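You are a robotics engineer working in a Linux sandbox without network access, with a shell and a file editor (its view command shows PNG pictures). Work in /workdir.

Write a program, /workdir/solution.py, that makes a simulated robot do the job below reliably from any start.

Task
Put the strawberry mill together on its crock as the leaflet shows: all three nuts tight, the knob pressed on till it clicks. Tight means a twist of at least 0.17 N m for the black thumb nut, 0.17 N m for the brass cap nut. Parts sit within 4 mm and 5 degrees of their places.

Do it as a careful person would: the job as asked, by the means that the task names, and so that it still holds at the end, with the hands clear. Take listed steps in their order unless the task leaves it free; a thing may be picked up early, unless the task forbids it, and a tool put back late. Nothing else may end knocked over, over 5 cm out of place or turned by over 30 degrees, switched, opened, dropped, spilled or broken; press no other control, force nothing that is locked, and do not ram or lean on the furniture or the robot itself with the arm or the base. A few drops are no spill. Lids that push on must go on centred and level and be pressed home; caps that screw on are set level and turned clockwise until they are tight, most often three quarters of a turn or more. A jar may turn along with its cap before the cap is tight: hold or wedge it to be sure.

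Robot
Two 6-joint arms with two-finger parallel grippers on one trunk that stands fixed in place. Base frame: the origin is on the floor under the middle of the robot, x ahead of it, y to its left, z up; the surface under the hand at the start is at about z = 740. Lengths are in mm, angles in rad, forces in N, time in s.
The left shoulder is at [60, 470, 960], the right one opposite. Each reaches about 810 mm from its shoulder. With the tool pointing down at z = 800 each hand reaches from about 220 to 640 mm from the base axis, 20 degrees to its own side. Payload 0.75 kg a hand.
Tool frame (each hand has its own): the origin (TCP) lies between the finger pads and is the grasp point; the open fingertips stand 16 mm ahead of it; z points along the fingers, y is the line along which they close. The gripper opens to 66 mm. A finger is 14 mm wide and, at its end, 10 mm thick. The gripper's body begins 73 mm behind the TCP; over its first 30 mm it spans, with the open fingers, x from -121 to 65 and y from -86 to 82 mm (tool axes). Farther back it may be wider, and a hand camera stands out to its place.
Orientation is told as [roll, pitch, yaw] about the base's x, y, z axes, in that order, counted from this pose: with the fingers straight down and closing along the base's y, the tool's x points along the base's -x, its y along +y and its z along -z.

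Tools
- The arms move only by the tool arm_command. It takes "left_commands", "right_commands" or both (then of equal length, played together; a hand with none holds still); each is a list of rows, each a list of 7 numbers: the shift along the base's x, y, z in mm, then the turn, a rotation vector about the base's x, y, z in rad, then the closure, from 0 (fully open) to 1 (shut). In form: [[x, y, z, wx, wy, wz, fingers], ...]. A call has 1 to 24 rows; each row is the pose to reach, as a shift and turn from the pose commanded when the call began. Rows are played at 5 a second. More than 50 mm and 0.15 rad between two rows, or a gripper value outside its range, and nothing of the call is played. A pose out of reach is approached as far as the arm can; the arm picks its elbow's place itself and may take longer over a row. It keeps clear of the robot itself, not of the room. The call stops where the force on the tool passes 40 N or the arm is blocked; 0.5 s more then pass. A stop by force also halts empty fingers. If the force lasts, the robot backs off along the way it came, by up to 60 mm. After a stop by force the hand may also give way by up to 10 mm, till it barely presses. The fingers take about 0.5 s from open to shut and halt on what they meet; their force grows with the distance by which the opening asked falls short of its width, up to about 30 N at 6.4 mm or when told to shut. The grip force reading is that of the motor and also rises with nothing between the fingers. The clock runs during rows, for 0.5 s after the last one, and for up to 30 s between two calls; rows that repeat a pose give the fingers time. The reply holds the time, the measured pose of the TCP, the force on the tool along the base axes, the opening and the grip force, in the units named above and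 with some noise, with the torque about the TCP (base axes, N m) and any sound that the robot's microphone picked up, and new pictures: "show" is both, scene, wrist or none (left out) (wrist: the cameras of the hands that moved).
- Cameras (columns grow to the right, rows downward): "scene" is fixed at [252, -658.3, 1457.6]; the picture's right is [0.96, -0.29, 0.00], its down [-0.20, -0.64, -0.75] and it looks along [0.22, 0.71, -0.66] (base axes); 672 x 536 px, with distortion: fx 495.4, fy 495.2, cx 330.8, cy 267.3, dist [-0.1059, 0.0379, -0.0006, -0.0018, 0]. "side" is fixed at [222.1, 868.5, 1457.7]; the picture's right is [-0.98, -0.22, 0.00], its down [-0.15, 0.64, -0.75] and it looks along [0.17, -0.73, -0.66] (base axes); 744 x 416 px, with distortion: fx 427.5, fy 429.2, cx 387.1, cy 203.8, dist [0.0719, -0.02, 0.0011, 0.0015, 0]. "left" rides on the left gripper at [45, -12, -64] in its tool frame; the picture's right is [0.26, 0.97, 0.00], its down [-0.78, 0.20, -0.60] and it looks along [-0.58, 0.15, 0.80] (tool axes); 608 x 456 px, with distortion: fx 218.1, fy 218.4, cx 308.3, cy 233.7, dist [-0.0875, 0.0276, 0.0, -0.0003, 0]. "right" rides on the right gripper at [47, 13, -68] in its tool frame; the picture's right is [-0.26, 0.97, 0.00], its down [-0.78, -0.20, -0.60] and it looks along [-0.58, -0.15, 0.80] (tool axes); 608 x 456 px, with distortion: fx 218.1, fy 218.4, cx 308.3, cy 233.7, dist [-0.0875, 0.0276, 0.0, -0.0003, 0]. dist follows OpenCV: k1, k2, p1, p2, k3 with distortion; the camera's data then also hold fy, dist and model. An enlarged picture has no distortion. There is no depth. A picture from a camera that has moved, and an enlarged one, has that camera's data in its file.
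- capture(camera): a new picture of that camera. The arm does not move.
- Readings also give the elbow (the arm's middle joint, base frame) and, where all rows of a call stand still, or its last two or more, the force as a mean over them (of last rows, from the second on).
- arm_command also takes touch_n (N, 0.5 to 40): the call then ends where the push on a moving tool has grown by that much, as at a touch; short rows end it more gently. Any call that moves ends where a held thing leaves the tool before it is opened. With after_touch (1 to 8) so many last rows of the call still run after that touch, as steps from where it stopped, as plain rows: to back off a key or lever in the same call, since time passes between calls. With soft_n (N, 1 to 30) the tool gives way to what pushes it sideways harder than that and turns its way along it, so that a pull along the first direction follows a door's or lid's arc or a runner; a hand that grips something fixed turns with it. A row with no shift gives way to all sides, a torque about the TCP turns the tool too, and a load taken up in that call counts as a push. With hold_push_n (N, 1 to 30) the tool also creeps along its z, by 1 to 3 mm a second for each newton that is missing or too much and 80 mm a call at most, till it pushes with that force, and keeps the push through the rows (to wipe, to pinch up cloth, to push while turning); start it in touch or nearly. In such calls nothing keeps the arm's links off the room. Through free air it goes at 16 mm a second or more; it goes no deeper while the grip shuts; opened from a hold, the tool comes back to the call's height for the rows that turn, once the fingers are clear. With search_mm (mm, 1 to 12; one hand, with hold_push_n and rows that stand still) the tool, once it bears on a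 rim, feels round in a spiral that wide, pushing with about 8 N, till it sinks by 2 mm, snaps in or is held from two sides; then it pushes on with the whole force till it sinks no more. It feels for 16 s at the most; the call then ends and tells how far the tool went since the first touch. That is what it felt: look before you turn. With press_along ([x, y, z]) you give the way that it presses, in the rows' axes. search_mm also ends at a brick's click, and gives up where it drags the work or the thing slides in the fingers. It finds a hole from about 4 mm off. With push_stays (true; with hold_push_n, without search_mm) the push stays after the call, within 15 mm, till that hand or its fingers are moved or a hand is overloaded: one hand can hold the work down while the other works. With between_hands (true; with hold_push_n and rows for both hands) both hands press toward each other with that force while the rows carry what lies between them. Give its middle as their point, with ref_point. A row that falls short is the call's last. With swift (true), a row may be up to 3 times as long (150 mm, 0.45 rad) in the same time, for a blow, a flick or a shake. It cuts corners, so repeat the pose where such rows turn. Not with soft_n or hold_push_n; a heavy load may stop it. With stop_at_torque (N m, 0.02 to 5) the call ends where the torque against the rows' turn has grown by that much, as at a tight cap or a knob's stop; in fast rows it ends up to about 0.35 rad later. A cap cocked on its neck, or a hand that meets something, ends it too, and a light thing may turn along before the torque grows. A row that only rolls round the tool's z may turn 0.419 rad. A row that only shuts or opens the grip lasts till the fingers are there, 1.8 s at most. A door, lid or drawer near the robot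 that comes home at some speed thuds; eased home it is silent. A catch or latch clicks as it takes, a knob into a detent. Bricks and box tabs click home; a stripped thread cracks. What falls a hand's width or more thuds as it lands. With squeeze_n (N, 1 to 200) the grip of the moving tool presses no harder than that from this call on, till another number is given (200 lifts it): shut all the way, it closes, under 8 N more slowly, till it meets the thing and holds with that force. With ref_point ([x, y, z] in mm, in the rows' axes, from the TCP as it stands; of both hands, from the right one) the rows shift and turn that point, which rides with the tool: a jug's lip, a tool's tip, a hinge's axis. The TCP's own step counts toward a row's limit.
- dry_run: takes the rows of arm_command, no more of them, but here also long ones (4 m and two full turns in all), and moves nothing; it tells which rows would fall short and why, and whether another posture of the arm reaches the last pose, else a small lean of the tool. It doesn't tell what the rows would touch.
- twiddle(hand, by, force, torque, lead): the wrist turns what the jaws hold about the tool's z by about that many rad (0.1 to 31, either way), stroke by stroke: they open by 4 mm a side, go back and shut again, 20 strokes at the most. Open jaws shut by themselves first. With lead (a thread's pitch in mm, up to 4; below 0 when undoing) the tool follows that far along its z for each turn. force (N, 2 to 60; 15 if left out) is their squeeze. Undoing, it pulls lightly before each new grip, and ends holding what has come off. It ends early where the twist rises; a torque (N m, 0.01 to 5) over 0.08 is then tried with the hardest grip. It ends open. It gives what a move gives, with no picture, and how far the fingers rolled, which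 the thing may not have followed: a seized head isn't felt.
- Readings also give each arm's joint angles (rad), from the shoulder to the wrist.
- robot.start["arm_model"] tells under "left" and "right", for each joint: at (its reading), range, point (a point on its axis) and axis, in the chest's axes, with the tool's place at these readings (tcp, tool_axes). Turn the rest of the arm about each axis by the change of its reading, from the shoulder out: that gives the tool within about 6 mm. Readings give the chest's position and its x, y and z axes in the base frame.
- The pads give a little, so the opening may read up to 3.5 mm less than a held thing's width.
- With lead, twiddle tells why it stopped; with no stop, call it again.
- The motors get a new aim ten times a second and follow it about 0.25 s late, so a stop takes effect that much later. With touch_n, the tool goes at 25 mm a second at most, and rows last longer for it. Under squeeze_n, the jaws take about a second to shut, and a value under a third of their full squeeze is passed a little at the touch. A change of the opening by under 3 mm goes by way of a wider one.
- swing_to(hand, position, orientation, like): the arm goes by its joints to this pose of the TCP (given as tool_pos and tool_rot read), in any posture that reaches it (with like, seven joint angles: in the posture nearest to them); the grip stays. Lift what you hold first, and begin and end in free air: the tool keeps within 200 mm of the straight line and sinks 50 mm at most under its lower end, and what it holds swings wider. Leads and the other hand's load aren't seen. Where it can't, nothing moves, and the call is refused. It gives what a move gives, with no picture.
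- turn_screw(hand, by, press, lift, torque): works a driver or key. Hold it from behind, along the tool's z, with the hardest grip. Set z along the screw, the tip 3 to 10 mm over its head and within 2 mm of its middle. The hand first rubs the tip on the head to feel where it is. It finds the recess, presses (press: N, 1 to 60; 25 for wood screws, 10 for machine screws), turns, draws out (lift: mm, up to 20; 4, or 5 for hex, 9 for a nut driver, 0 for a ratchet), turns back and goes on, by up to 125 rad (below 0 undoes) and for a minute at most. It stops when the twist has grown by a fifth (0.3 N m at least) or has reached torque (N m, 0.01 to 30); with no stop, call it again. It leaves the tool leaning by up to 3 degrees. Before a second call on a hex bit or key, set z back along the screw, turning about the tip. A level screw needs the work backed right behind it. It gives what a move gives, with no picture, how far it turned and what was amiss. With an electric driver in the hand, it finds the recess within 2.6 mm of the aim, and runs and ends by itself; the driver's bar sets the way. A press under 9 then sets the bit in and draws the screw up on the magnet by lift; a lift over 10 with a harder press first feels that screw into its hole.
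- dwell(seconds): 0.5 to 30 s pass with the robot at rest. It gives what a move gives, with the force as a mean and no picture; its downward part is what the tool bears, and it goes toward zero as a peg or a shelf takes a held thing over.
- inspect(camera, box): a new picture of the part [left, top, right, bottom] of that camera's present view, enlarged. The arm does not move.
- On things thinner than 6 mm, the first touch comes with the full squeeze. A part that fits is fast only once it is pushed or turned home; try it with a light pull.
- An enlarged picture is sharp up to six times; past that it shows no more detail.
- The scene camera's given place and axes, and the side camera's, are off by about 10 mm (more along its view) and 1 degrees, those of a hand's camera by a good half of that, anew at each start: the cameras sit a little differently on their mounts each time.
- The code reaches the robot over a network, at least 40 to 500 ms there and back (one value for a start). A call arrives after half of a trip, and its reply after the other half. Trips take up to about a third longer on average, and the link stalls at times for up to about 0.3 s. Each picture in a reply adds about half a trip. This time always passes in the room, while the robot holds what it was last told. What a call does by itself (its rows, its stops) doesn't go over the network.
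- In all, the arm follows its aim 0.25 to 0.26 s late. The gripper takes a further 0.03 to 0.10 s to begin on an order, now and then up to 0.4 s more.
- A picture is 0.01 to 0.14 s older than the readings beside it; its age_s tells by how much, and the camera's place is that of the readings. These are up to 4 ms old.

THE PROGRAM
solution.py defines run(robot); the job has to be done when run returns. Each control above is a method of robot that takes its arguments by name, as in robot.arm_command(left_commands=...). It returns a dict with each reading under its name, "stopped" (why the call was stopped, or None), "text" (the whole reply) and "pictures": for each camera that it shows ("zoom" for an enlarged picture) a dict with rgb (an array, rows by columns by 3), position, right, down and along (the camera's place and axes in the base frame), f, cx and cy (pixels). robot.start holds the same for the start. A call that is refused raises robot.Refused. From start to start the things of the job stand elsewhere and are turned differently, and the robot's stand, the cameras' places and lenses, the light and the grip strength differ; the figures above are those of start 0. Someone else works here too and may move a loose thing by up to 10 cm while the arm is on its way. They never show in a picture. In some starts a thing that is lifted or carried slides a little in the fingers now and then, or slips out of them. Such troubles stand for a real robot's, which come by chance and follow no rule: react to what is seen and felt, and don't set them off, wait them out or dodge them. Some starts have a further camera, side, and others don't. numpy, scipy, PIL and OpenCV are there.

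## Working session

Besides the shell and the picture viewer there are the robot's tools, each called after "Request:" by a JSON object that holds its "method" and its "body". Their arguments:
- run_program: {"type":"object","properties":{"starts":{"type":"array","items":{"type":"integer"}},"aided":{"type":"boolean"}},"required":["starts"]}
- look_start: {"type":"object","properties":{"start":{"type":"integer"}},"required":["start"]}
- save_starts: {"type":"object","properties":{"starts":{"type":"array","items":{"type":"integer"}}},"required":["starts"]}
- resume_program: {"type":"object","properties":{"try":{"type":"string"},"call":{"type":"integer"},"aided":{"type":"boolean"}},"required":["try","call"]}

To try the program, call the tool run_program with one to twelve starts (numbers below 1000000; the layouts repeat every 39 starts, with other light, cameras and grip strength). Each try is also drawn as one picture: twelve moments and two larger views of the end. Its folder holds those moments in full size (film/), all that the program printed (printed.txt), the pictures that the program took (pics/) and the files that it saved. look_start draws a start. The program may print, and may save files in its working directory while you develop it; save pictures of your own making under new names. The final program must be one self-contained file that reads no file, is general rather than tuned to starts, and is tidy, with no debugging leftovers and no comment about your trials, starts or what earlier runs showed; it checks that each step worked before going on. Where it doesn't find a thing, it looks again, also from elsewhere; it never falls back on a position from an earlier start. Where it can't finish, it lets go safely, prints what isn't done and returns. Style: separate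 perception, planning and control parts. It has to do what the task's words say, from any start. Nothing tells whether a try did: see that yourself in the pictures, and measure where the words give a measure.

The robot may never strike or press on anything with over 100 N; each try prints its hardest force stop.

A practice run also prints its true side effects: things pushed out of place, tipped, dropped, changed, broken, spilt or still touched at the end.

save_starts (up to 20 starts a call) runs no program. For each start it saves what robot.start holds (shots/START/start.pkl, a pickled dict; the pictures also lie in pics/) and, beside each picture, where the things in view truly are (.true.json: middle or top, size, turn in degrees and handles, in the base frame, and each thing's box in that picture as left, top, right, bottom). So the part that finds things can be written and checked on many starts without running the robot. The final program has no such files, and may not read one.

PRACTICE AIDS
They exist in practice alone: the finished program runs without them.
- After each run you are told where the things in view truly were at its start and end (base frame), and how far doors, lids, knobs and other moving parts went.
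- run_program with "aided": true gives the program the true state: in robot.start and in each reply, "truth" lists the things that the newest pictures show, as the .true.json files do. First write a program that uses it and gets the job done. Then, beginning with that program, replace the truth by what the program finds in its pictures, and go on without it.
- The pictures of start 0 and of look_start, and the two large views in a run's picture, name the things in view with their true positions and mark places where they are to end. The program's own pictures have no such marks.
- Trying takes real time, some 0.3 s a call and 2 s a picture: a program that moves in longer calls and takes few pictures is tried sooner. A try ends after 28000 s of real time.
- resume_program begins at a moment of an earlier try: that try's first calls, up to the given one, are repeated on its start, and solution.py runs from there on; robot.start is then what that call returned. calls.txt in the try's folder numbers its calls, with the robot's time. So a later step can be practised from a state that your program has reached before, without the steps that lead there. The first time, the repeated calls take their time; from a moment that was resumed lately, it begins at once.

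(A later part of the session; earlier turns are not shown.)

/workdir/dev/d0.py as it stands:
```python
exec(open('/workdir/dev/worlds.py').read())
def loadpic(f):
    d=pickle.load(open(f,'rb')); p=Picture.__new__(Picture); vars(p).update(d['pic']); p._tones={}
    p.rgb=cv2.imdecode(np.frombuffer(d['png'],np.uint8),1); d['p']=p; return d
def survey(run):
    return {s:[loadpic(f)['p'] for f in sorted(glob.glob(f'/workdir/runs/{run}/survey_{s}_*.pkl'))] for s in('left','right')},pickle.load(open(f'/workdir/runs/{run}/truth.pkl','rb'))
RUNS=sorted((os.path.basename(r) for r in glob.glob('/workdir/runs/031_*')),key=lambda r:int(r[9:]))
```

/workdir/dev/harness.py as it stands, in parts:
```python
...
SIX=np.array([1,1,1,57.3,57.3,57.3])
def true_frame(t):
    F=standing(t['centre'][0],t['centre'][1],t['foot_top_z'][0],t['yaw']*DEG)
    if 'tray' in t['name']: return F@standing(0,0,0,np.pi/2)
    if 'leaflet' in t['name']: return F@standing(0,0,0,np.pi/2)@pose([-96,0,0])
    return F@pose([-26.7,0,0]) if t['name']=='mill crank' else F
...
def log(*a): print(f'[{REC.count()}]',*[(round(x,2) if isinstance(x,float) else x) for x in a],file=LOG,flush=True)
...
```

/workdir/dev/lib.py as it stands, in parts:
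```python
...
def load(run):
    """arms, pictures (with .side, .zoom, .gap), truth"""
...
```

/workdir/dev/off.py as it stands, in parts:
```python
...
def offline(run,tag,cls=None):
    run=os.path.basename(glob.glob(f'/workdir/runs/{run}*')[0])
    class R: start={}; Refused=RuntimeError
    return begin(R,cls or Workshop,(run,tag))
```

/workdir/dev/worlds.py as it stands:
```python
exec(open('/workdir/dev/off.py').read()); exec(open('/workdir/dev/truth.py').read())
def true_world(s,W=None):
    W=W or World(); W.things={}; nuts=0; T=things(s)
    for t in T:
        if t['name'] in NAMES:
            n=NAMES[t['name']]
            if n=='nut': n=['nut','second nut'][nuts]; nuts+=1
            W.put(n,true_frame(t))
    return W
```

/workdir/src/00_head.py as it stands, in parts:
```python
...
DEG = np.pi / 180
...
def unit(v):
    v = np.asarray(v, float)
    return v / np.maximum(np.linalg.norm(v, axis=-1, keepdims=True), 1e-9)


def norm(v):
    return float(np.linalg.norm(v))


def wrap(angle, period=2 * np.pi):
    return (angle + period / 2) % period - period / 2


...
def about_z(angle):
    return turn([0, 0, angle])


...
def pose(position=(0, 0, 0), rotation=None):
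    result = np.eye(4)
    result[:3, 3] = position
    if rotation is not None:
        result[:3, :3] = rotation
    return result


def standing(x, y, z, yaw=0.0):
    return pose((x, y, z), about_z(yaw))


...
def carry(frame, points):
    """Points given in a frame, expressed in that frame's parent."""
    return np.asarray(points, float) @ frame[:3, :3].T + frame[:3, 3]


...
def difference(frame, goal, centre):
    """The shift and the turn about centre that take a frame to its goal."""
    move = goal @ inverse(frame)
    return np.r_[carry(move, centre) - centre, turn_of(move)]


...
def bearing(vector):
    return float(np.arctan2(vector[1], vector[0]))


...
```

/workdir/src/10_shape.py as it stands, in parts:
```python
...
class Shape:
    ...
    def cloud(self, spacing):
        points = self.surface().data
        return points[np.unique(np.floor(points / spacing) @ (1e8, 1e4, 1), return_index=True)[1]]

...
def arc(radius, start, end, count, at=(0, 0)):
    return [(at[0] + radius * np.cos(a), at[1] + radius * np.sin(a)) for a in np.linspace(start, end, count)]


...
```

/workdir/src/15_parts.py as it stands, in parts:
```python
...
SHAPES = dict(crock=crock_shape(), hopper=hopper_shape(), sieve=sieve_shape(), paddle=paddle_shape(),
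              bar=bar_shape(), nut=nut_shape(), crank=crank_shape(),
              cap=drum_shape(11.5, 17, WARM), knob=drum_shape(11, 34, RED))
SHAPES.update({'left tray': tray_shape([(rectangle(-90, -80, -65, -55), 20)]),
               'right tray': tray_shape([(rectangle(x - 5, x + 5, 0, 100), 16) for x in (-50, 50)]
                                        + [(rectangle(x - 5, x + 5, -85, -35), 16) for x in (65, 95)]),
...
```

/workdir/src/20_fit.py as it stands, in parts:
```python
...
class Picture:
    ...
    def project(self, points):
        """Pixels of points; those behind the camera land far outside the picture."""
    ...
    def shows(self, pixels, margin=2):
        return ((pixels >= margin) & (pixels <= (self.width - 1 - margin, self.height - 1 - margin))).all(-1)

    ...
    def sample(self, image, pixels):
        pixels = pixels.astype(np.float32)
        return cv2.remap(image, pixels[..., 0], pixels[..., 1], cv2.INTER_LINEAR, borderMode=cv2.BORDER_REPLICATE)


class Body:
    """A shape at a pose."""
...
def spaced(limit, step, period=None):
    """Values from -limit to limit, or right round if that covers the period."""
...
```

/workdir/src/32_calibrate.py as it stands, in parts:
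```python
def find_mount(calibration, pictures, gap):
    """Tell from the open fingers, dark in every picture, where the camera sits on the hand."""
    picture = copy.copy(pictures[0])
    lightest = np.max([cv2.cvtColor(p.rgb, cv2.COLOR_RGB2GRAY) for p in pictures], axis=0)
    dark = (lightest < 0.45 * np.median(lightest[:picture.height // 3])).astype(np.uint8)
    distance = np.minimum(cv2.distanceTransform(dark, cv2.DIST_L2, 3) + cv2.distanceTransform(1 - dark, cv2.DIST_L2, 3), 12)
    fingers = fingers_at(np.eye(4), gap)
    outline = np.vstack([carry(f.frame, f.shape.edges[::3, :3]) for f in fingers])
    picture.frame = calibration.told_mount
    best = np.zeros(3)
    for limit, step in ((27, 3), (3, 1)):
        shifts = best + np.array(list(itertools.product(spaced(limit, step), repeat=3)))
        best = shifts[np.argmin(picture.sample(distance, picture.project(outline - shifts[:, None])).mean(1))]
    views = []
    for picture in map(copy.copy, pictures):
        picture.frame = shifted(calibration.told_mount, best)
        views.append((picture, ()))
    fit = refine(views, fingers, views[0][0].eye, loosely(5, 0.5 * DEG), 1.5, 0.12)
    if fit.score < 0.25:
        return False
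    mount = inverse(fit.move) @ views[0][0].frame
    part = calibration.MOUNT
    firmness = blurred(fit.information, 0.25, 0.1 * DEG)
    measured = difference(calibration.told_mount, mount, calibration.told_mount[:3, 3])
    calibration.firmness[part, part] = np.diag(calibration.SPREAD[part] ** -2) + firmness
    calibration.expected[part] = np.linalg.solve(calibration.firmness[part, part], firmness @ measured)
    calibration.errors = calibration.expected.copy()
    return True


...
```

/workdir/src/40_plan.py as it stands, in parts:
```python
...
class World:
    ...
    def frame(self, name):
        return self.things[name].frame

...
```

View /workdir/view/a.png

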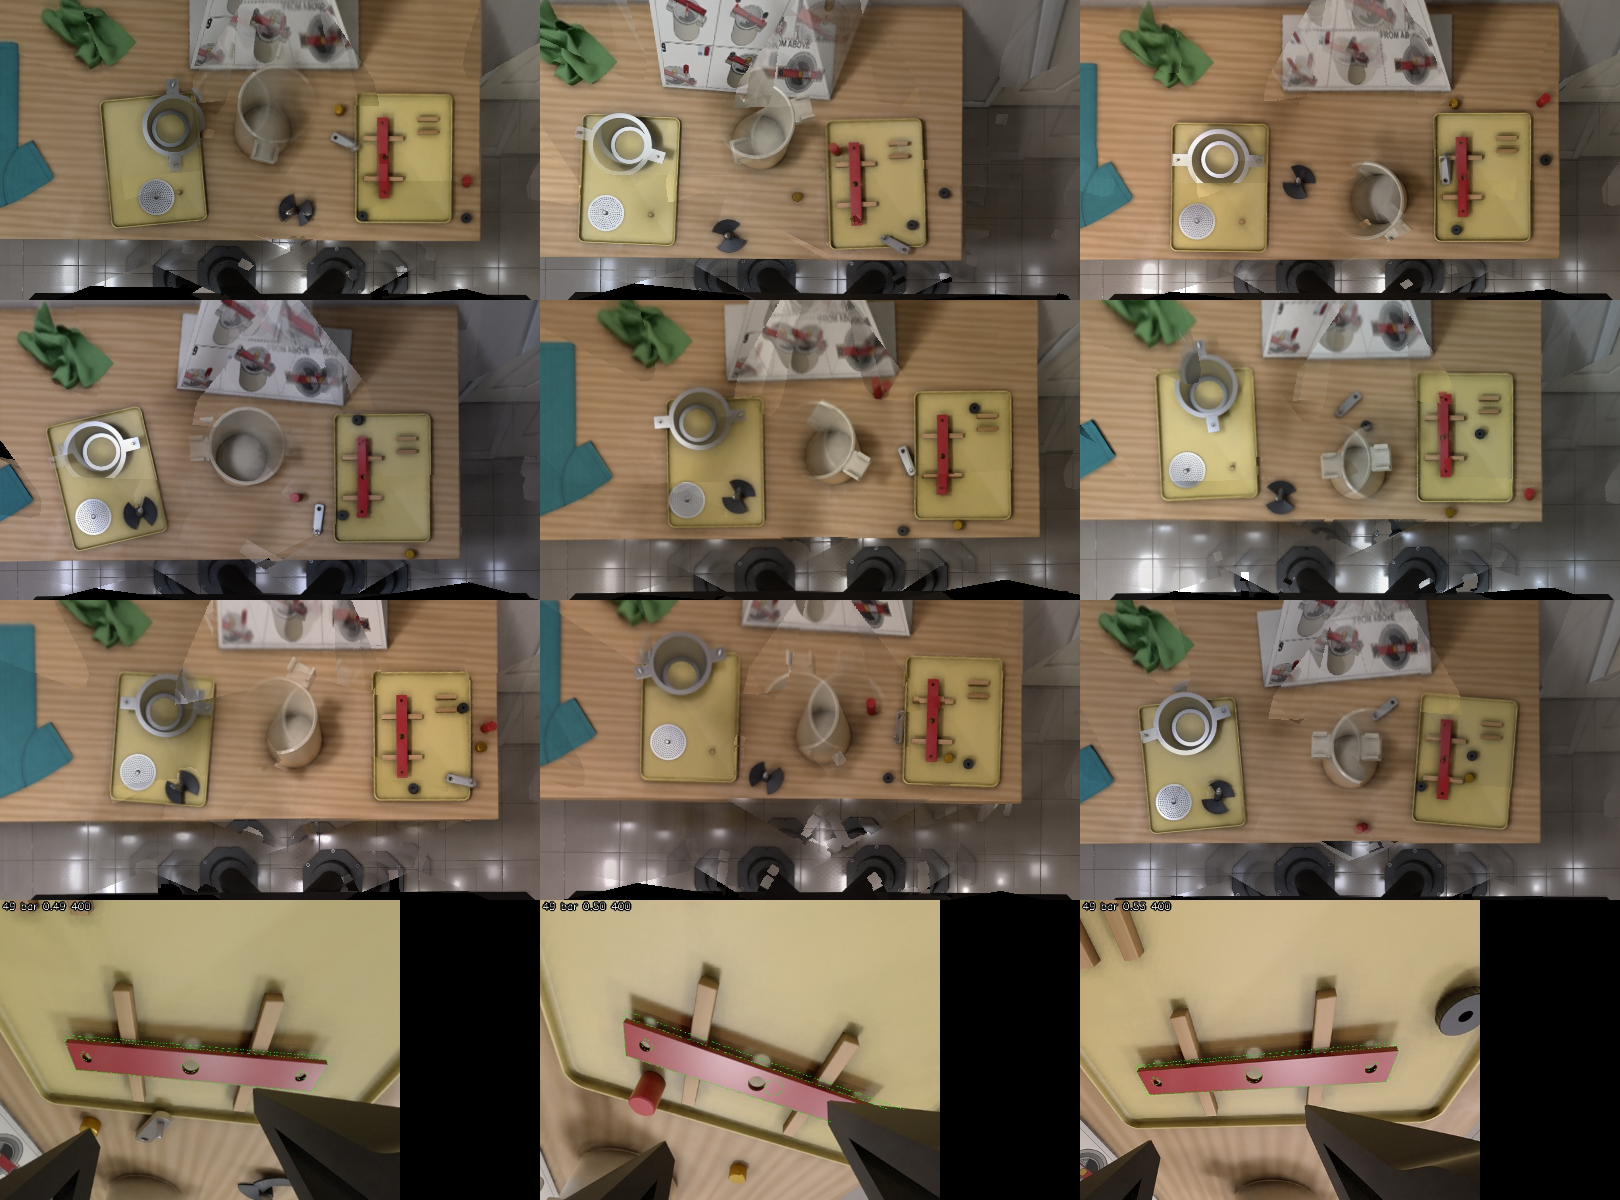

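```bash
cd /workdir; cat > /tmp/a.py <<'EOF'
exec(open('/workdir/dev/d0.py').read())
def lab(rgb):
    r,g,b=cv2.split(np.log(rgb.astype(np.float32)+8)); return cv2.merge([(r+g+b)/3,r-g,g-b])
G=np.stack(np.meshgrid(np.arange(400,700,5.),np.arange(-450,550,5.),[740.],indexing='ij'),-1)[:,:,0]
S={}
for run in RUNS:
    P,T=survey(run); refs=[]
    for s in P:
        for p in P[s]:
            L=lab(p.rgb); px=p.project(G); ok=p.shows(px)&(px[...,1]<215); v=p.sample(L,px)[ok]
            warm=v[(v[:,1]+v[:,2]>.4)&(v[:,2]<2.6*v[:,1])&(v[:,1]<v[:,2]*1.3)]; 
            if len(warm)<200: continue
            ref=np.median(warm,0); refs.append(ref)
            def add(n,pts):
                px=p.project(pts); d=pts.mean(0)-p.eye
                if (p.shows(px)&(px[:,1]<215)).all() and -d[2]/norm(d)>.75: S.setdefault(n,[]).append(np.median(p.sample(L,px[None])[0],0)-ref)
            ring=lambda r,z:np.c_[arc(r,0,6.2,24),np.full(24,z)]
            for n,t in T.items():
                if n=='leaflet': continue
                F=true_frame(t); F[:3,3]+=np.r_[0,0,0]
                pts={'crock':ring(30,60),'hopper':ring(62,49),'sieve':ring(25,3),'paddle':ring(14,15),'bar':np.c_[np.linspace(-70,70,24),np.zeros(24),np.full(24,6)],'crank':np.c_[np.linspace(12,44,24),np.zeros(24),np.full(24,7)],'nut':ring(7,12),'second nut':ring(7,12),'cap':ring(4,13),'knob':ring(4,25)}.get(n)
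                if pts is None: pts=ring(90,4); n='tray'
                if run in('031_start10','031_start7','031_start11','031_start6','031_start14') and n not in('crock','tray','sieve'): continue
                add(n.split()[-1],carry(F,pts))
    print(run,np.percentile(refs,(0,50,100),axis=0).T.round(2).tolist().__repr__()[:0],np.median(refs[:5],0),np.median(refs[5:],0),np.ptp(refs[:4],axis=0))
for n,v in S.items(): v=np.array(v); print(f'{n:7s}',len(v),*[np.percentile(v[:,k],(0,10,50,90,100)) for k in range(3)])
EOF
python /tmp/a.py
```

```text
031_start1  [4.66 0.18 0.29] [4.65 0.2  0.32] [0.26 0.01 0.04]
031_start2  [4.8  0.18 0.26] [4.7  0.22 0.3 ] [0.16 0.   0.02]
031_start3  [4.8  0.24 0.31] [4.51 0.23 0.35] [0.12 0.01 0.04]
031_start4  [4.48 0.2  0.24] nan [0.14 0.01 0.01]
031_start6  [4.78 0.23 0.32] [4.71 0.22 0.34] [0.19 0.01 0.04]
031_start7  [4.74 0.18 0.29] [4.65 0.16 0.29] [0.19 0.02 0.05]
031_start8  [4.9  0.21 0.26] [4.94 0.24 0.28] [0.27 0.01 0.03]
031_start10  [4.75 0.25 0.3 ] [4.67 0.24 0.31] [0.15 0.01 0.06]
031_start11  [4.75 0.2  0.26] [4.5  0.22 0.31] [0.26 0.01 0.03]
031_start13  [4.98 0.23 0.3 ] [4.56 0.25 0.35] [0.26 0.01 0.03]
031_start14  [4.87 0.22 0.28] [4.72 0.22 0.29] [0.17 0.01 0.02]
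031_start16  [4.76 0.18 0.29] [4.71 0.19 0.31] [0.36 0.01 0.04]
sieve   27 [-1.35 -0.2   0.29  0.63  0.94] [-0.22 -0.22 -0.2  -0.19 -0.15] [-0.34 -0.33 -0.3  -0.28 -0.24]
hopper  5 [-0.19 -0.08  0.21  0.55  0.75] [-0.24 -0.23 -0.2  -0.17 -0.16] [-0.33 -0.32 -0.3  -0.23 -0.21]
paddle  14 [-1.24 -1.21 -0.95 -0.7  -0.57] [-0.19 -0.18 -0.14 -0.11 -0.04] [-0.32 -0.31 -0.22 -0.11 -0.03]
nut     27 [-1.22 -1.19 -0.78 -0.28  0.09] [-0.25 -0.24 -0.18 -0.14 -0.03] [-0.43 -0.41 -0.32 -0.26 -0.21]
crank   17 [-0.52 -0.28  0.22  0.8   0.98] [-0.25 -0.23 -0.2  -0.17 -0.15] [-0.37 -0.36 -0.31 -0.23 -0.17]
cap     11 [-1.05 -0.77 -0.59 -0.06  0.85] [-0.2   0.04  0.08  0.12  0.15] [-0.3   0.76  0.98  1.07  1.08]
bar     9 [-0.97 -0.83 -0.59 -0.2  -0.16] [0.61 0.72 1.04 1.11 1.13] [-0.47 -0.4  -0.38 -0.35 -0.3 ]
crock   11 [-0.52 -0.4  -0.28  0.15  0.29] [-0.17 -0.17 -0.12 -0.11 -0.08] [-0.21 -0.2  -0.12 -0.09 -0.08]
knob    12 [-1.56 -1.13 -0.72 -0.12  0.23] [-0.13 -0.03  0.78  1.12  1.13] [-0.41 -0.37 -0.31 -0.21 -0.12]
tray    22 [-0.06  0.03  0.22  0.4   0.49] [-0.12 -0.11 -0.1  -0.08 -0.07] [0.01 0.04 0.1  0.17 0.19]
numpy/_core/fromnumeric.py:3860: RuntimeWarning: Mean of empty slice.
  return _methods._mean(a, axis=axis, dtype=dtype,
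numpy/_core/_methods.py:144: RuntimeWarning: invalid value encountered in scalar divide
  ret = ret.dtype.type(ret / rcount)
```

```bash
cd /workdir; cat > src/25_map.py <<'EOF'


TABLE = 740.0
# How a part shows from above: its colour, its radius, the height of its upper side, and how much of that disc it fills.
LOOKS = dict(crock=('cream', 69, 90, 0.6), hopper=('steel', 68, 45, 0.6), bar=('red', 60, 20, 0.27),
             sieve=('steel', 44, 6, 0.9), paddle=('black', 42, 14, 0.6), crank=('steel', 24, 14, 0.45),
             knob=('red', 12, 24, 0.9), cap=('brass', 12, 12, 0.8), nut=('black', 13, 12, 0.7))


def ramp(value, low, high):
    return np.clip((value - low) / (high - low), 0, 1).astype(np.float32)


def colour_shares(picture):
    """For each colour that matters, how far each pixel has it.  Wood and trays are the measure."""
    r, g, b = cv2.split(np.log(cv2.GaussianBlur(picture.rgb.astype(np.float32), (0, 0), 0.8) + 8))
    warmth, redness, yellowness, light = r - b, r - g, 2 * g - r - b, (r + g + b) / 3
    top = (warmth > 0.32) & (warmth < 0.8) & (redness < 0.35) & picture.free
    if top.sum() < 2000:
        return None
    warmth, light = warmth / np.median(warmth[top]), light - np.median(light[top])
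    yellowness -= np.percentile(yellowness[top], 15)
    grey = ramp(warmth, 0.65, 0.3) * ramp(redness, -0.2, -0.1) * ramp(redness, 0.4, 0.2)
    warm = ramp(warmth, 0.6, 0.8) * ramp(redness, 0.5, 0.35)
    dark = ramp(light, -0.2, -0.7)
    return dict(steel=grey * (1 - 0.7 * dark), black=grey * (0.3 + 0.7 * dark), red=ramp(redness, 0.35, 0.7),
                cream=ramp(warmth, 0.85, 0.65) * ramp(warmth, 0.05, 0.3) * ramp(light, -0.9, -0.5),
                brass=ramp(g - b, 0.65, 1.0), yellow=warm * ramp(yellowness, 0.07, 0.15), top=warm)


def finger_mask(pictures):
    """The pixels that are dark in all of a hand's pictures: its own open fingers."""
    lightest = np.max([cv2.cvtColor(p.rgb, cv2.COLOR_RGB2GRAY) for p in pictures], axis=0)
    return (lightest < 0.45 * np.median(lightest[:len(lightest) // 3])).astype(np.uint8)


def silhouette(picture, body):
    """The pixels that a body covers, taken as convex."""
    mask = np.zeros(picture.rgb.shape[:2], np.uint8)
    points = carry(body.frame, body.shape.cloud(max(4.0, 5 * body.shape.spacing)))
    points = points[unit(points - picture.eye) @ picture.frame[:3, 2] > 0.4]
    if len(points) > 3:
        cv2.fillConvexPoly(mask, cv2.convexHull(picture.project(points).round().astype(np.int32)), 1)
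    return cv2.dilate(mask, np.ones((7, 7), np.uint8)) > 0


class TopView:
    """The table as seen from straight above, pieced together from pictures of the hands' cameras."""
    CELL = 2.5
    GRID = np.stack(np.meshgrid(np.arange(150, 950, CELL), np.arange(-700, 750, CELL), indexing='ij'), -1)

    def __init__(self, pictures):
        self.layers = [(picture, colour_shares(picture)) for picture in pictures]
        self.layers = [layer for layer in self.layers if layer[1]]

    def share(self, colour, height, known=()):
        """How much of a colour each cell shows at some height over the table, and whether it is seen at all."""
        points = np.dstack([self.GRID, np.full(self.GRID.shape[:2], TABLE + height)])
        total, weights = np.zeros((2, *self.GRID.shape[:2]), np.float32)
        for picture, shares in self.layers:
            free = picture.free & ~np.any([silhouette(picture, body) for body in known], axis=0)
            pixels = picture.project(points)
            weight = picture.shows(pixels) * picture.sample(free.astype(np.float32), pixels)
            weight *= np.maximum(-unit(points - picture.eye)[..., 2], 0) ** 10
            total += weight * picture.sample(shares[colour], pixels)
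            weights += weight
        return total / (weights + 1e-9), weights > 0.002

    def patches(self, colour, height, least_area):
        """The corners of each large patch of a colour, the largest first."""
        share, seen = self.share(colour, height)
        mask = cv2.morphologyEx(((share > 0.5) & seen).astype(np.uint8), cv2.MORPH_OPEN, np.ones((3, 3), np.uint8))
        outlines = [self.GRID[o[:, 0, 1], o[:, 0, 0]].astype(np.float32)
                    for o in cv2.findContours(mask, cv2.RETR_EXTERNAL, cv2.CHAIN_APPROX_NONE)[0]]
        return sorted((o for o in outlines if cv2.contourArea(o) > least_area), key=cv2.contourArea, reverse=True)

    def table(self):
        """The edges of the table top, as line equations."""
        return ConvexHull(np.vstack(self.patches('top', 0, 2e4))).equations

    def trays(self):
        found = {}
        for outline in self.patches('yellow', 9, 2e4)[::-1]:
            corners = cv2.boxPoints(cv2.minAreaRect(outline))
            side = max(corners[1] - corners[0], corners[2] - corners[1], key=norm)
            x, y = corners.mean(0)
            found['left tray' if y > 0 else 'right tray'] = standing(x, y, TABLE, wrap(bearing(side), np.pi))
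        return found

    def leaflet(self, known):
        """The pose of the leaflet's board, told by its pale foot on the wood."""
        share, seen = self.share('top', 3, known)
        wood = np.where(seen, 2 * share - 1, 0)
        probes = np.array([(x, y, np.sign(-x)) for x in (-20, -6, 6, 20) for y in range(-200, 201, 20)]
                          + [(x, y, 2) for x in (6, 20) for y in (-235, -220, 220, 235)], float)
        places = self.GRID[150:300:2, 160:400:4].reshape(-1, 2)
        best = []
        for yaw in spaced(20 * DEG, 2 * DEG):
            cells = (places[:, None] + probes[:, :2] @ about_z(yaw)[:2, :2].T - self.GRID[0, 0]) / self.CELL
            scores = ndimage.map_coordinates(wood, cells.transpose(2, 0, 1), order=0) @ probes[:, 2]
            best.append((scores.max(), standing(*places[scores.argmax()], TABLE, yaw)))
        return max(best, key=lambda found: found[0])[1]

    def candidates(self, name, known, table):
        """Places that look like a part, the likeliest first; known bodies are left out of the pictures."""
        colour, radius, height, fill = LOOKS[name.split()[-1]]
        share, seen = self.share(colour, height, known)
        inside = np.min(-self.GRID @ table[:, :2].T - table[:, 2], axis=-1)
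        seen = (seen & (inside > 2)).astype(np.float32)
        span = np.arange(-int(radius / 2 + 6), int(radius / 2 + 6) + 1) * self.CELL
        away = np.hypot(*np.meshgrid(span, span))
        means = []
        for kernel in (away < radius, (away > radius + 4) & (away < 1.25 * radius + 13)):
            kernel = kernel.astype(np.float32) / kernel.sum()
            means.append(cv2.filter2D(share * seen, -1, kernel) / np.maximum(cv2.filter2D(seen, -1, kernel), 0.5))
        response = (means[0] - 0.8 * means[1]) / fill * (inside > 0)
        peaks = (response == ndimage.maximum_filter(response, int(max(radius, 20) / self.CELL) * 2 + 1)) & (response > 0.2)
        print(name, np.sort(response[peaks])[::-1][:4], file=LOG)  #dev
        return [np.r_[place, TABLE] for place in self.GRID[peaks][np.argsort(-response[peaks])]]
EOF
sed -i '/^TABLE = 740.0$/d' src/40_plan.py
python - <<'EOF'
p='/workdir/src/32_calibrate.py'; s=open(p).read()
s=s.replace('''    lightest = np.max([cv2.cvtColor(p.rgb, cv2.COLOR_RGB2GRAY) for p in pictures], axis=0)
    dark = (lightest < 0.45 * np.median(lightest[:picture.height // 3])).astype(np.uint8)
''','''    dark = finger_mask(pictures)
''');open(p,'w').write(s)
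EOF
cat >> dev/d0.py <<'EOF'
def prep(P):
    for s in P:
        free=cv2.dilate(finger_mask(P[s]),np.ones((15,15),np.uint8))==0
        for p in P[s]: p.free=free
EOF
cat > dev/d1.py <<'EOF'
exec(open('/workdir/dev/d0.py').read()); import io
for run in RUNS:
    P,T=survey(run); prep(P); job=offline(run+'/..' and run,'cal') if 0 else None
    ck=pickle.load(open(f'/workdir/runs/{run}/ck_cal.pkl','rb')); t=time.process_time()
    # world shift between calibrated frame and truth
    A=np.array([true_frame(T[n])[:2,3] for n in('crock','hopper','bar')]); B=np.array([ck['things'][n][:2,3] for n in('crock','hopper','bar')])
    U,_,Vt=np.linalg.svd((B-B.mean(0)).T@(A-A.mean(0))); R2=U@Vt; M=pose(np.r_[B.mean(0)-R2@A.mean(0),0],about_z(np.arctan2(R2[1,0],R2[0,0])))
    tf=lambda n:M@true_frame(T[n]); out=[]
    # uncalibrated anchors
    for s,names in(('left',('hopper','crock')),('right',('bar','crock'))):
        Q=[copy.copy(p) for p in P[s]]
        for q in Q: q.frame=q.raw
        V=TopView(Q); tb=V.table()
        for n in names:
            LOG=io.StringIO(); c=V.candidates(n,[],tb); e=[norm(x[:2]-tf(n)[:2,3]) for x in c]; k=int(np.argmin(e)) if e else -1
            out.append(f'{n[:3]}#{k}:{min(e+[999]):.0f} {LOG.getvalue().split(" ",1)[1].strip()}')
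    print(run,' '.join(out)); out=[]
    V=TopView(P['left']+P['right']); tb=V.table(); known=[Body(SHAPES[n],ck['things'][n]) for n in('crock','hopper','bar')]
    for n,F in V.trays().items(): out.append(f'{n[0]}t {(difference(tf(n),F,F[:3,3])*SIX)[[0,1,5]].round(1)}' if n in T else n)
    F=V.leaflet(known); out.append(f'leaf {(difference(tf("leaflet"),F,F[:3,3])*SIX)[[0,1,5]].round()}' if 'leaflet' in T else str(F[:2,3])); known.append(Body(SHAPES['leaflet'],F))
    xs=np.arange(150,600.); ins=lambda y:xs[np.min(-np.c_[xs,xs*0+y]@tb[:,:2].T-tb[:,2],1)>0][0]; out.append(f'front {ins(-200)-tf("right tray")[0,3]:.0f} {ins(400)-tf("right tray")[0,3]:.0f}')
    print('    ',' '.join(out)); out=[]
    for n in('sieve','paddle','knob','cap','nut','second nut','crank'):
        LOG=io.StringIO(); c=V.candidates(n,known,tb); cen=lambda n:carry(M,T[n]['centre'])[:2]
        if 'nut' in n:
            left=[m for m in('nut','second nut') if all(norm(b.frame[:2,3]-cen(m))>5 for b in known)]; n=min(left,key=lambda m:norm(cen(m)-c[0][:2]))
        e=[norm(x[:2]-cen(n)) for x in c]; k=int(np.argmin(e)) if e else -1; r=LOG.getvalue(); r=r[r.index('['):].strip()
        out.append(f'{n[-3:]}#{k}:{min(e+[999]):.0f} {r}'); known.append(Body(SHAPES[n],tf(n)))
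    print('    ',' '.join(out),round(time.process_time()-t))
EOF
python dev/d1.py
```

```text
031_start1 hop#5:8 [0.88 0.81 0.78 0.75] cro#0:11 [1.16 0.54 0.53 0.49] bar#1:39 [0.88 0.87 0.44 0.35] cro#3:22 [0.85 0.83 0.82 0.76]
     lt [ 1.7  0.1 -0.7] rt [ 3.3 -2.6  0.1] leaf [-2.  2.  0.] front -205 -202
     eve#0:0 [1.06 0.29 0.28] dle#0:2 [0.89 0.41 0.21] nob#0:1 [1.04] cap#0:1 [1.12] nut#0:0 [1.04 0.97 0.67 0.62] nut#0:2 [0.97 0.67 0.62 0.48] ank#8:9 [1.27 1.27 1.26 1.25] 5
031_start2 hop#9:11 [0.79 0.73 0.68 0.65] cro#0:9 [1.05 0.7  0.47 0.38] bar#0:59 [0.93 0.34] cro#2:29 [1.12 1.08 0.91 0.69]
     lt [-0.1  0.8  0.2] rt [ 1.9 -1.   0.7] leaf [0. 4. 1.] front -193 -187
     eve#0:2 [1.11 0.33 0.27] dle#0:2 [0.98 0.42] nob#0:1 [0.95] cap#0:2 [0.89 0.55 0.32 0.2 ] nut#0:2 [0.98 0.87 0.75 0.68] nut#0:0 [0.87 0.75 0.68 0.43] ank#1:11 [1.12 1.02 0.95 0.8 ] 4
031_start3 hop#5:1 [0.91 0.79 0.78 0.71] cro#2:10 [1.07 1.05 1.04 0.63] bar#0:33 [0.92 0.88 0.51 0.31] cro#4:5 [0.99 0.89 0.79 0.77]
     lt [ 1.4 -1.3 -0. ] rt [ 1.3 -2.3 -0.2] leaf [-2.  6. -0.] front -206 -206
     eve#0:1 [1.1  0.38] dle#0:2 [0.91 0.3  0.23 0.22] nob#0:1 [0.99] cap#0:1 [1.14 0.22] nut#0:2 [1.   0.94 0.6  0.45] nut#0:1 [0.94 0.6  0.45 0.36] ank#1:10 [1.37 0.98 0.93 0.88] 5
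031_start4 hop#4:15 [1.01 0.78 0.78 0.76] cro#0:24 [0.72 0.46 0.46 0.36] bar#0:46 [0.88 0.24] cro#1:22 [0.86 0.83 0.34 0.22]
     rt [ 0.4  0.1 -0.2] lt [-0.6  0.1  0.8] leaf [-6.  0. -0.] front -204 -207
     eve#0:0 [1.1  0.35 0.25 0.21] dle#0:2 [1.03 0.32 0.27] nob#0:3 [0.77] cap#0:1 [0.91] nut#0:0 [1.13 1.07 0.69 0.42] nut#0:2 [1.07 0.69 0.42 0.36] ank#0:15 [1.12 1.05 0.93 0.92] 5
031_start6 hop#8:17 [0.89 0.87 0.74 0.74] cro#0:5 [1.28 0.86 0.84 0.77] bar#1:24 [0.87 0.86 0.36 0.33] cro#3:11 [1.1  1.03 0.93 0.9 ]
     lt [ 1.9 -0.6 -0.7] rt [-9.3 -2.3 -0.2] leaf [-3. -1. -0.] front -208 -211
     eve#0:2 [1.07 0.27 0.27 0.2 ] dle#0:1 [0.88 0.22 0.21] nob#0:3 [0.86] cap#0:2 [1.06 0.34 0.25 0.24] nut#0:2 [0.9  0.85 0.4  0.39] nut#0:1 [0.85 0.4  0.39 0.36] ank#0:10 [1.01 0.94 0.86 0.84] 4
031_start7 hop#4:40 [0.86 0.78 0.77 0.75] cro#0:27 [1.27 0.46 0.45 0.44] bar#0:33 [0.87 0.39 0.39 0.39] cro#0:27 [0.95 0.64 0.42 0.36]
     lt [ 1.8  1.8 -0.3] rt [5.2 1.3 0.4] leaf [-6.  8. -1.] front -221 -216
     eve#0:3 [1.1  0.35 0.27 0.24] dle#0:3 [0.96 0.42 0.31 0.3 ] nob#0:1 [1.05] cap#0:3 [0.9] nut#0:1 [1.09 1.02 0.77 0.62] nut#0:2 [1.02 0.77 0.62 0.58] ank#2:4 [1.24 1.01 1.01 0.54] 4
031_start8 hop#5:24 [0.95 0.8  0.79 0.75] cro#0:48 [1.03 0.75 0.65 0.59] bar#0:32 [0.86 0.81 0.44 0.42] cro#1:17 [0.97 0.94 0.94 0.76]
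     lt [ 0.4 -1.3  0.8] rt [ 2.4  2.3 -0.2] leaf [-4.  8. -0.] front -238 -226
     eve#0:2 [1.11 0.37 0.27 0.21] dle#0:3 [0.91 0.72 0.43] nob#0:2 [0.96] cap#0:1 [1.14] nut#0:3 [0.93 0.87 0.77 0.66] nut#0:2 [0.87 0.77 0.66 0.45] ank#0:4 [0.98 0.95 0.66 0.44] 5
031_start10 hop#75:25 [0.96 0.87 0.65 0.65] cro#0:23 [1.17 0.95 0.94 0.75] bar#0:48 [0.92 0.35 0.33] cro#1:36 [1.02 0.95 0.89 0.72]
     lt [ 0.4 -1.   1.6] rt [ 0.8 -0.5  0.4] leaf [-4.  4. -0.] front -203 -197
     eve#0:1 [1.1  0.21] dle#0:2 [0.91] nob#0:2 [0.95] cap#0:1 [1.14] nut#0:0 [0.99 0.95 0.23] nut#0:2 [0.95 0.23] ank#3:13 [0.53 0.51 0.49 0.44] 5
031_start11 hop#6:15 [0.86 0.77 0.75 0.69] cro#0:25 [1.24 0.58 0.56 0.5 ] bar#0:49 [0.89 0.42 0.36 0.35] cro#0:106 [0.94 0.75 0.56 0.54]
     lt [0.5 0.5 0.1] rt [ 2.4 -0.1  0.2] leaf [-3. -0.  1.] front -204 -204
     eve#0:3 [1.11 0.29 0.23] dle#0:1 [0.98 0.35 0.2 ] nob#0:2 [0.99] cap#0:1 [1.16] nut#0:2 [1.08 1.01 0.5  0.45] nut#0:2 [1.01 0.5  0.45 0.44] ank#0:10 [1.06 0.83 0.83 0.82] 5
031_start13 hop#6:23 [0.79 0.73 0.63 0.62] cro#0:17 [1.2  1.11 0.96 0.91] bar#0:21 [0.97 0.35 0.31 0.25] cro#3:20 [1.08 1.03 0.9  0.86]
     lt [-0.4 -0.1 -0.2] rt [12.3 -2.8  0.1] leaf [-1.  4.  1.] front -204 -200
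     eve#0:3 [1.1  0.25 0.25 0.25] dle#0:2 [0.83] nob#0:2 [0.96] cap#0:3 [1.17 0.45 0.38 0.36] nut#0:2 [0.83 0.73 0.45 0.34] nut#0:2 [0.73 0.45 0.34 0.34] ank#0:12 [0.94 0.85 0.7  0.67] 6
031_start14 hop#4:22 [1.   0.91 0.83 0.65] cro#0:36 [1.22 0.88 0.81 0.69] bar#0:28 [0.89 0.87 0.58 0.34] cro#1:18 [1.12 1.08 0.68 0.56]
     lt [ 2.7 -2.2 -0.1] rt [ 4.4 -1.5 -0.1] leaf [-4. -1. -0.] front -229 -226
     eve#0:1 [1.1  0.43 0.25 0.21] dle#0:1 [0.9  0.65 0.51 0.5 ] nob#0:2 [0.95] cap#0:1 [1.13] nut#0:3 [0.93 0.84 0.79 0.69] nut#1:1 [0.84 0.79 0.69 0.68] ank#2:1 [1.41 1.12 0.95 0.67] 6
031_start16 hop#5:14 [0.85 0.76 0.75 0.68] cro#0:41 [1.04 0.82 0.7  0.57] bar#0:39 [0.89 0.87 0.28] cro#1:15 [0.97 0.88 0.83 0.83]
     lt [ 1.4 -1.3  0.2] rt [ 4.7 -4.1  0.8] leaf [-3.  0.  1.] front -223 -223
     eve#0:2 [1.1  0.38 0.24 0.21] dle#0:1 [0.96 0.81 0.52 0.31] nob#0:3 [1.03] cap#0:4 [1.18 0.28] nut#0:3 [1.   0.96 0.85 0.64] nut#0:2 [0.96 0.85 0.64 0.57] ank#1:3 [1.05 0.84 0.55 0.44] 5
```

```bash
cd /workdir; ls; wc -l src/*.py dev/*.py; cat dev/build.sh
```

```text
__pycache__
dev
pics
runs
shots
solution.py
src
start0
view
   118 src/00_head.py
   184 src/10_shape.py
   170 src/15_parts.py
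   335 src/20_fit.py
   119 src/25_map.py
   117 src/30_kinematics.py
    90 src/32_calibrate.py
   289 src/40_plan.py
   215 src/50_arm.py
   132 src/60_job.py
    19 dev/c1.py
    34 dev/c2.py
    11 dev/d0.py
    29 dev/d1.py
    57 dev/e1.py
    32 dev/e10.py
    16 dev/e11.py
    19 dev/e12.py
    31 dev/e13.py
    50 dev/e14.py
    17 dev/e15.py
    48 dev/e16.py
    17 dev/e2.py
    18 dev/e3.py
    55 dev/e4.py
    23 dev/e5.py
    14 dev/e6.py
    10 dev/e7.py
    24 dev/e8.py
    44 dev/e9.py
    11 dev/f1.py
    27 dev/f2.py
    14 dev/f3.py
    44 dev/f4.py
    55 dev/f5.py
    43 dev/f6.py
    13 dev/fr1.py
    23 dev/fr2.py
    14 dev/fr3.py
    13 dev/fr4.py
     7 dev/fr5.py
    18 dev/fr6.py
    15 dev/fr7.py
     7 dev/fr8.py
    20 dev/g1.py
    31 dev/g2.py
    50 dev/g3.py
    20 dev/g4.py
    69 dev/geo.py
    13 dev/h1.py
    88 dev/harness.py
    41 dev/help.py
    20 dev/k1.py
    38 dev/k2.py
     9 dev/l2.py
     8 dev/l3.py
    10 dev/lay.py
    53 dev/lib.py
    12 dev/m.py
    17 dev/mont.py
     7 dev/off.py
    27 dev/ortho.py
    21 dev/plan.py
     7 dev/q.py
    11 dev/q2.py
    19 dev/rec.py
    28 dev/s1.py
     8 dev/showlog.py
    22 dev/t1.py
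     5 dev/t2.py
    21 dev/t3.py
     7 dev/t4.py
     8 dev/truth.py
     9 dev/worlds.py
    39 dev/x1.py
    40 dev/x2.py
   147 dev/x3_full.py
    33 dev/x4.py
    56 dev/xlib.py
  3655 total
#!/bin/bash
# build.sh [dev driver ...]: without drivers, the final program (lines marked #dev are left out)
cd /workdir
if [ $# = 0 ]; then cat src/*.py | grep -v '#dev$' > solution.py; else cat src/*.py "$@" > solution.py; fi
python -m py_compile solution.py && wc -l solution.py
```

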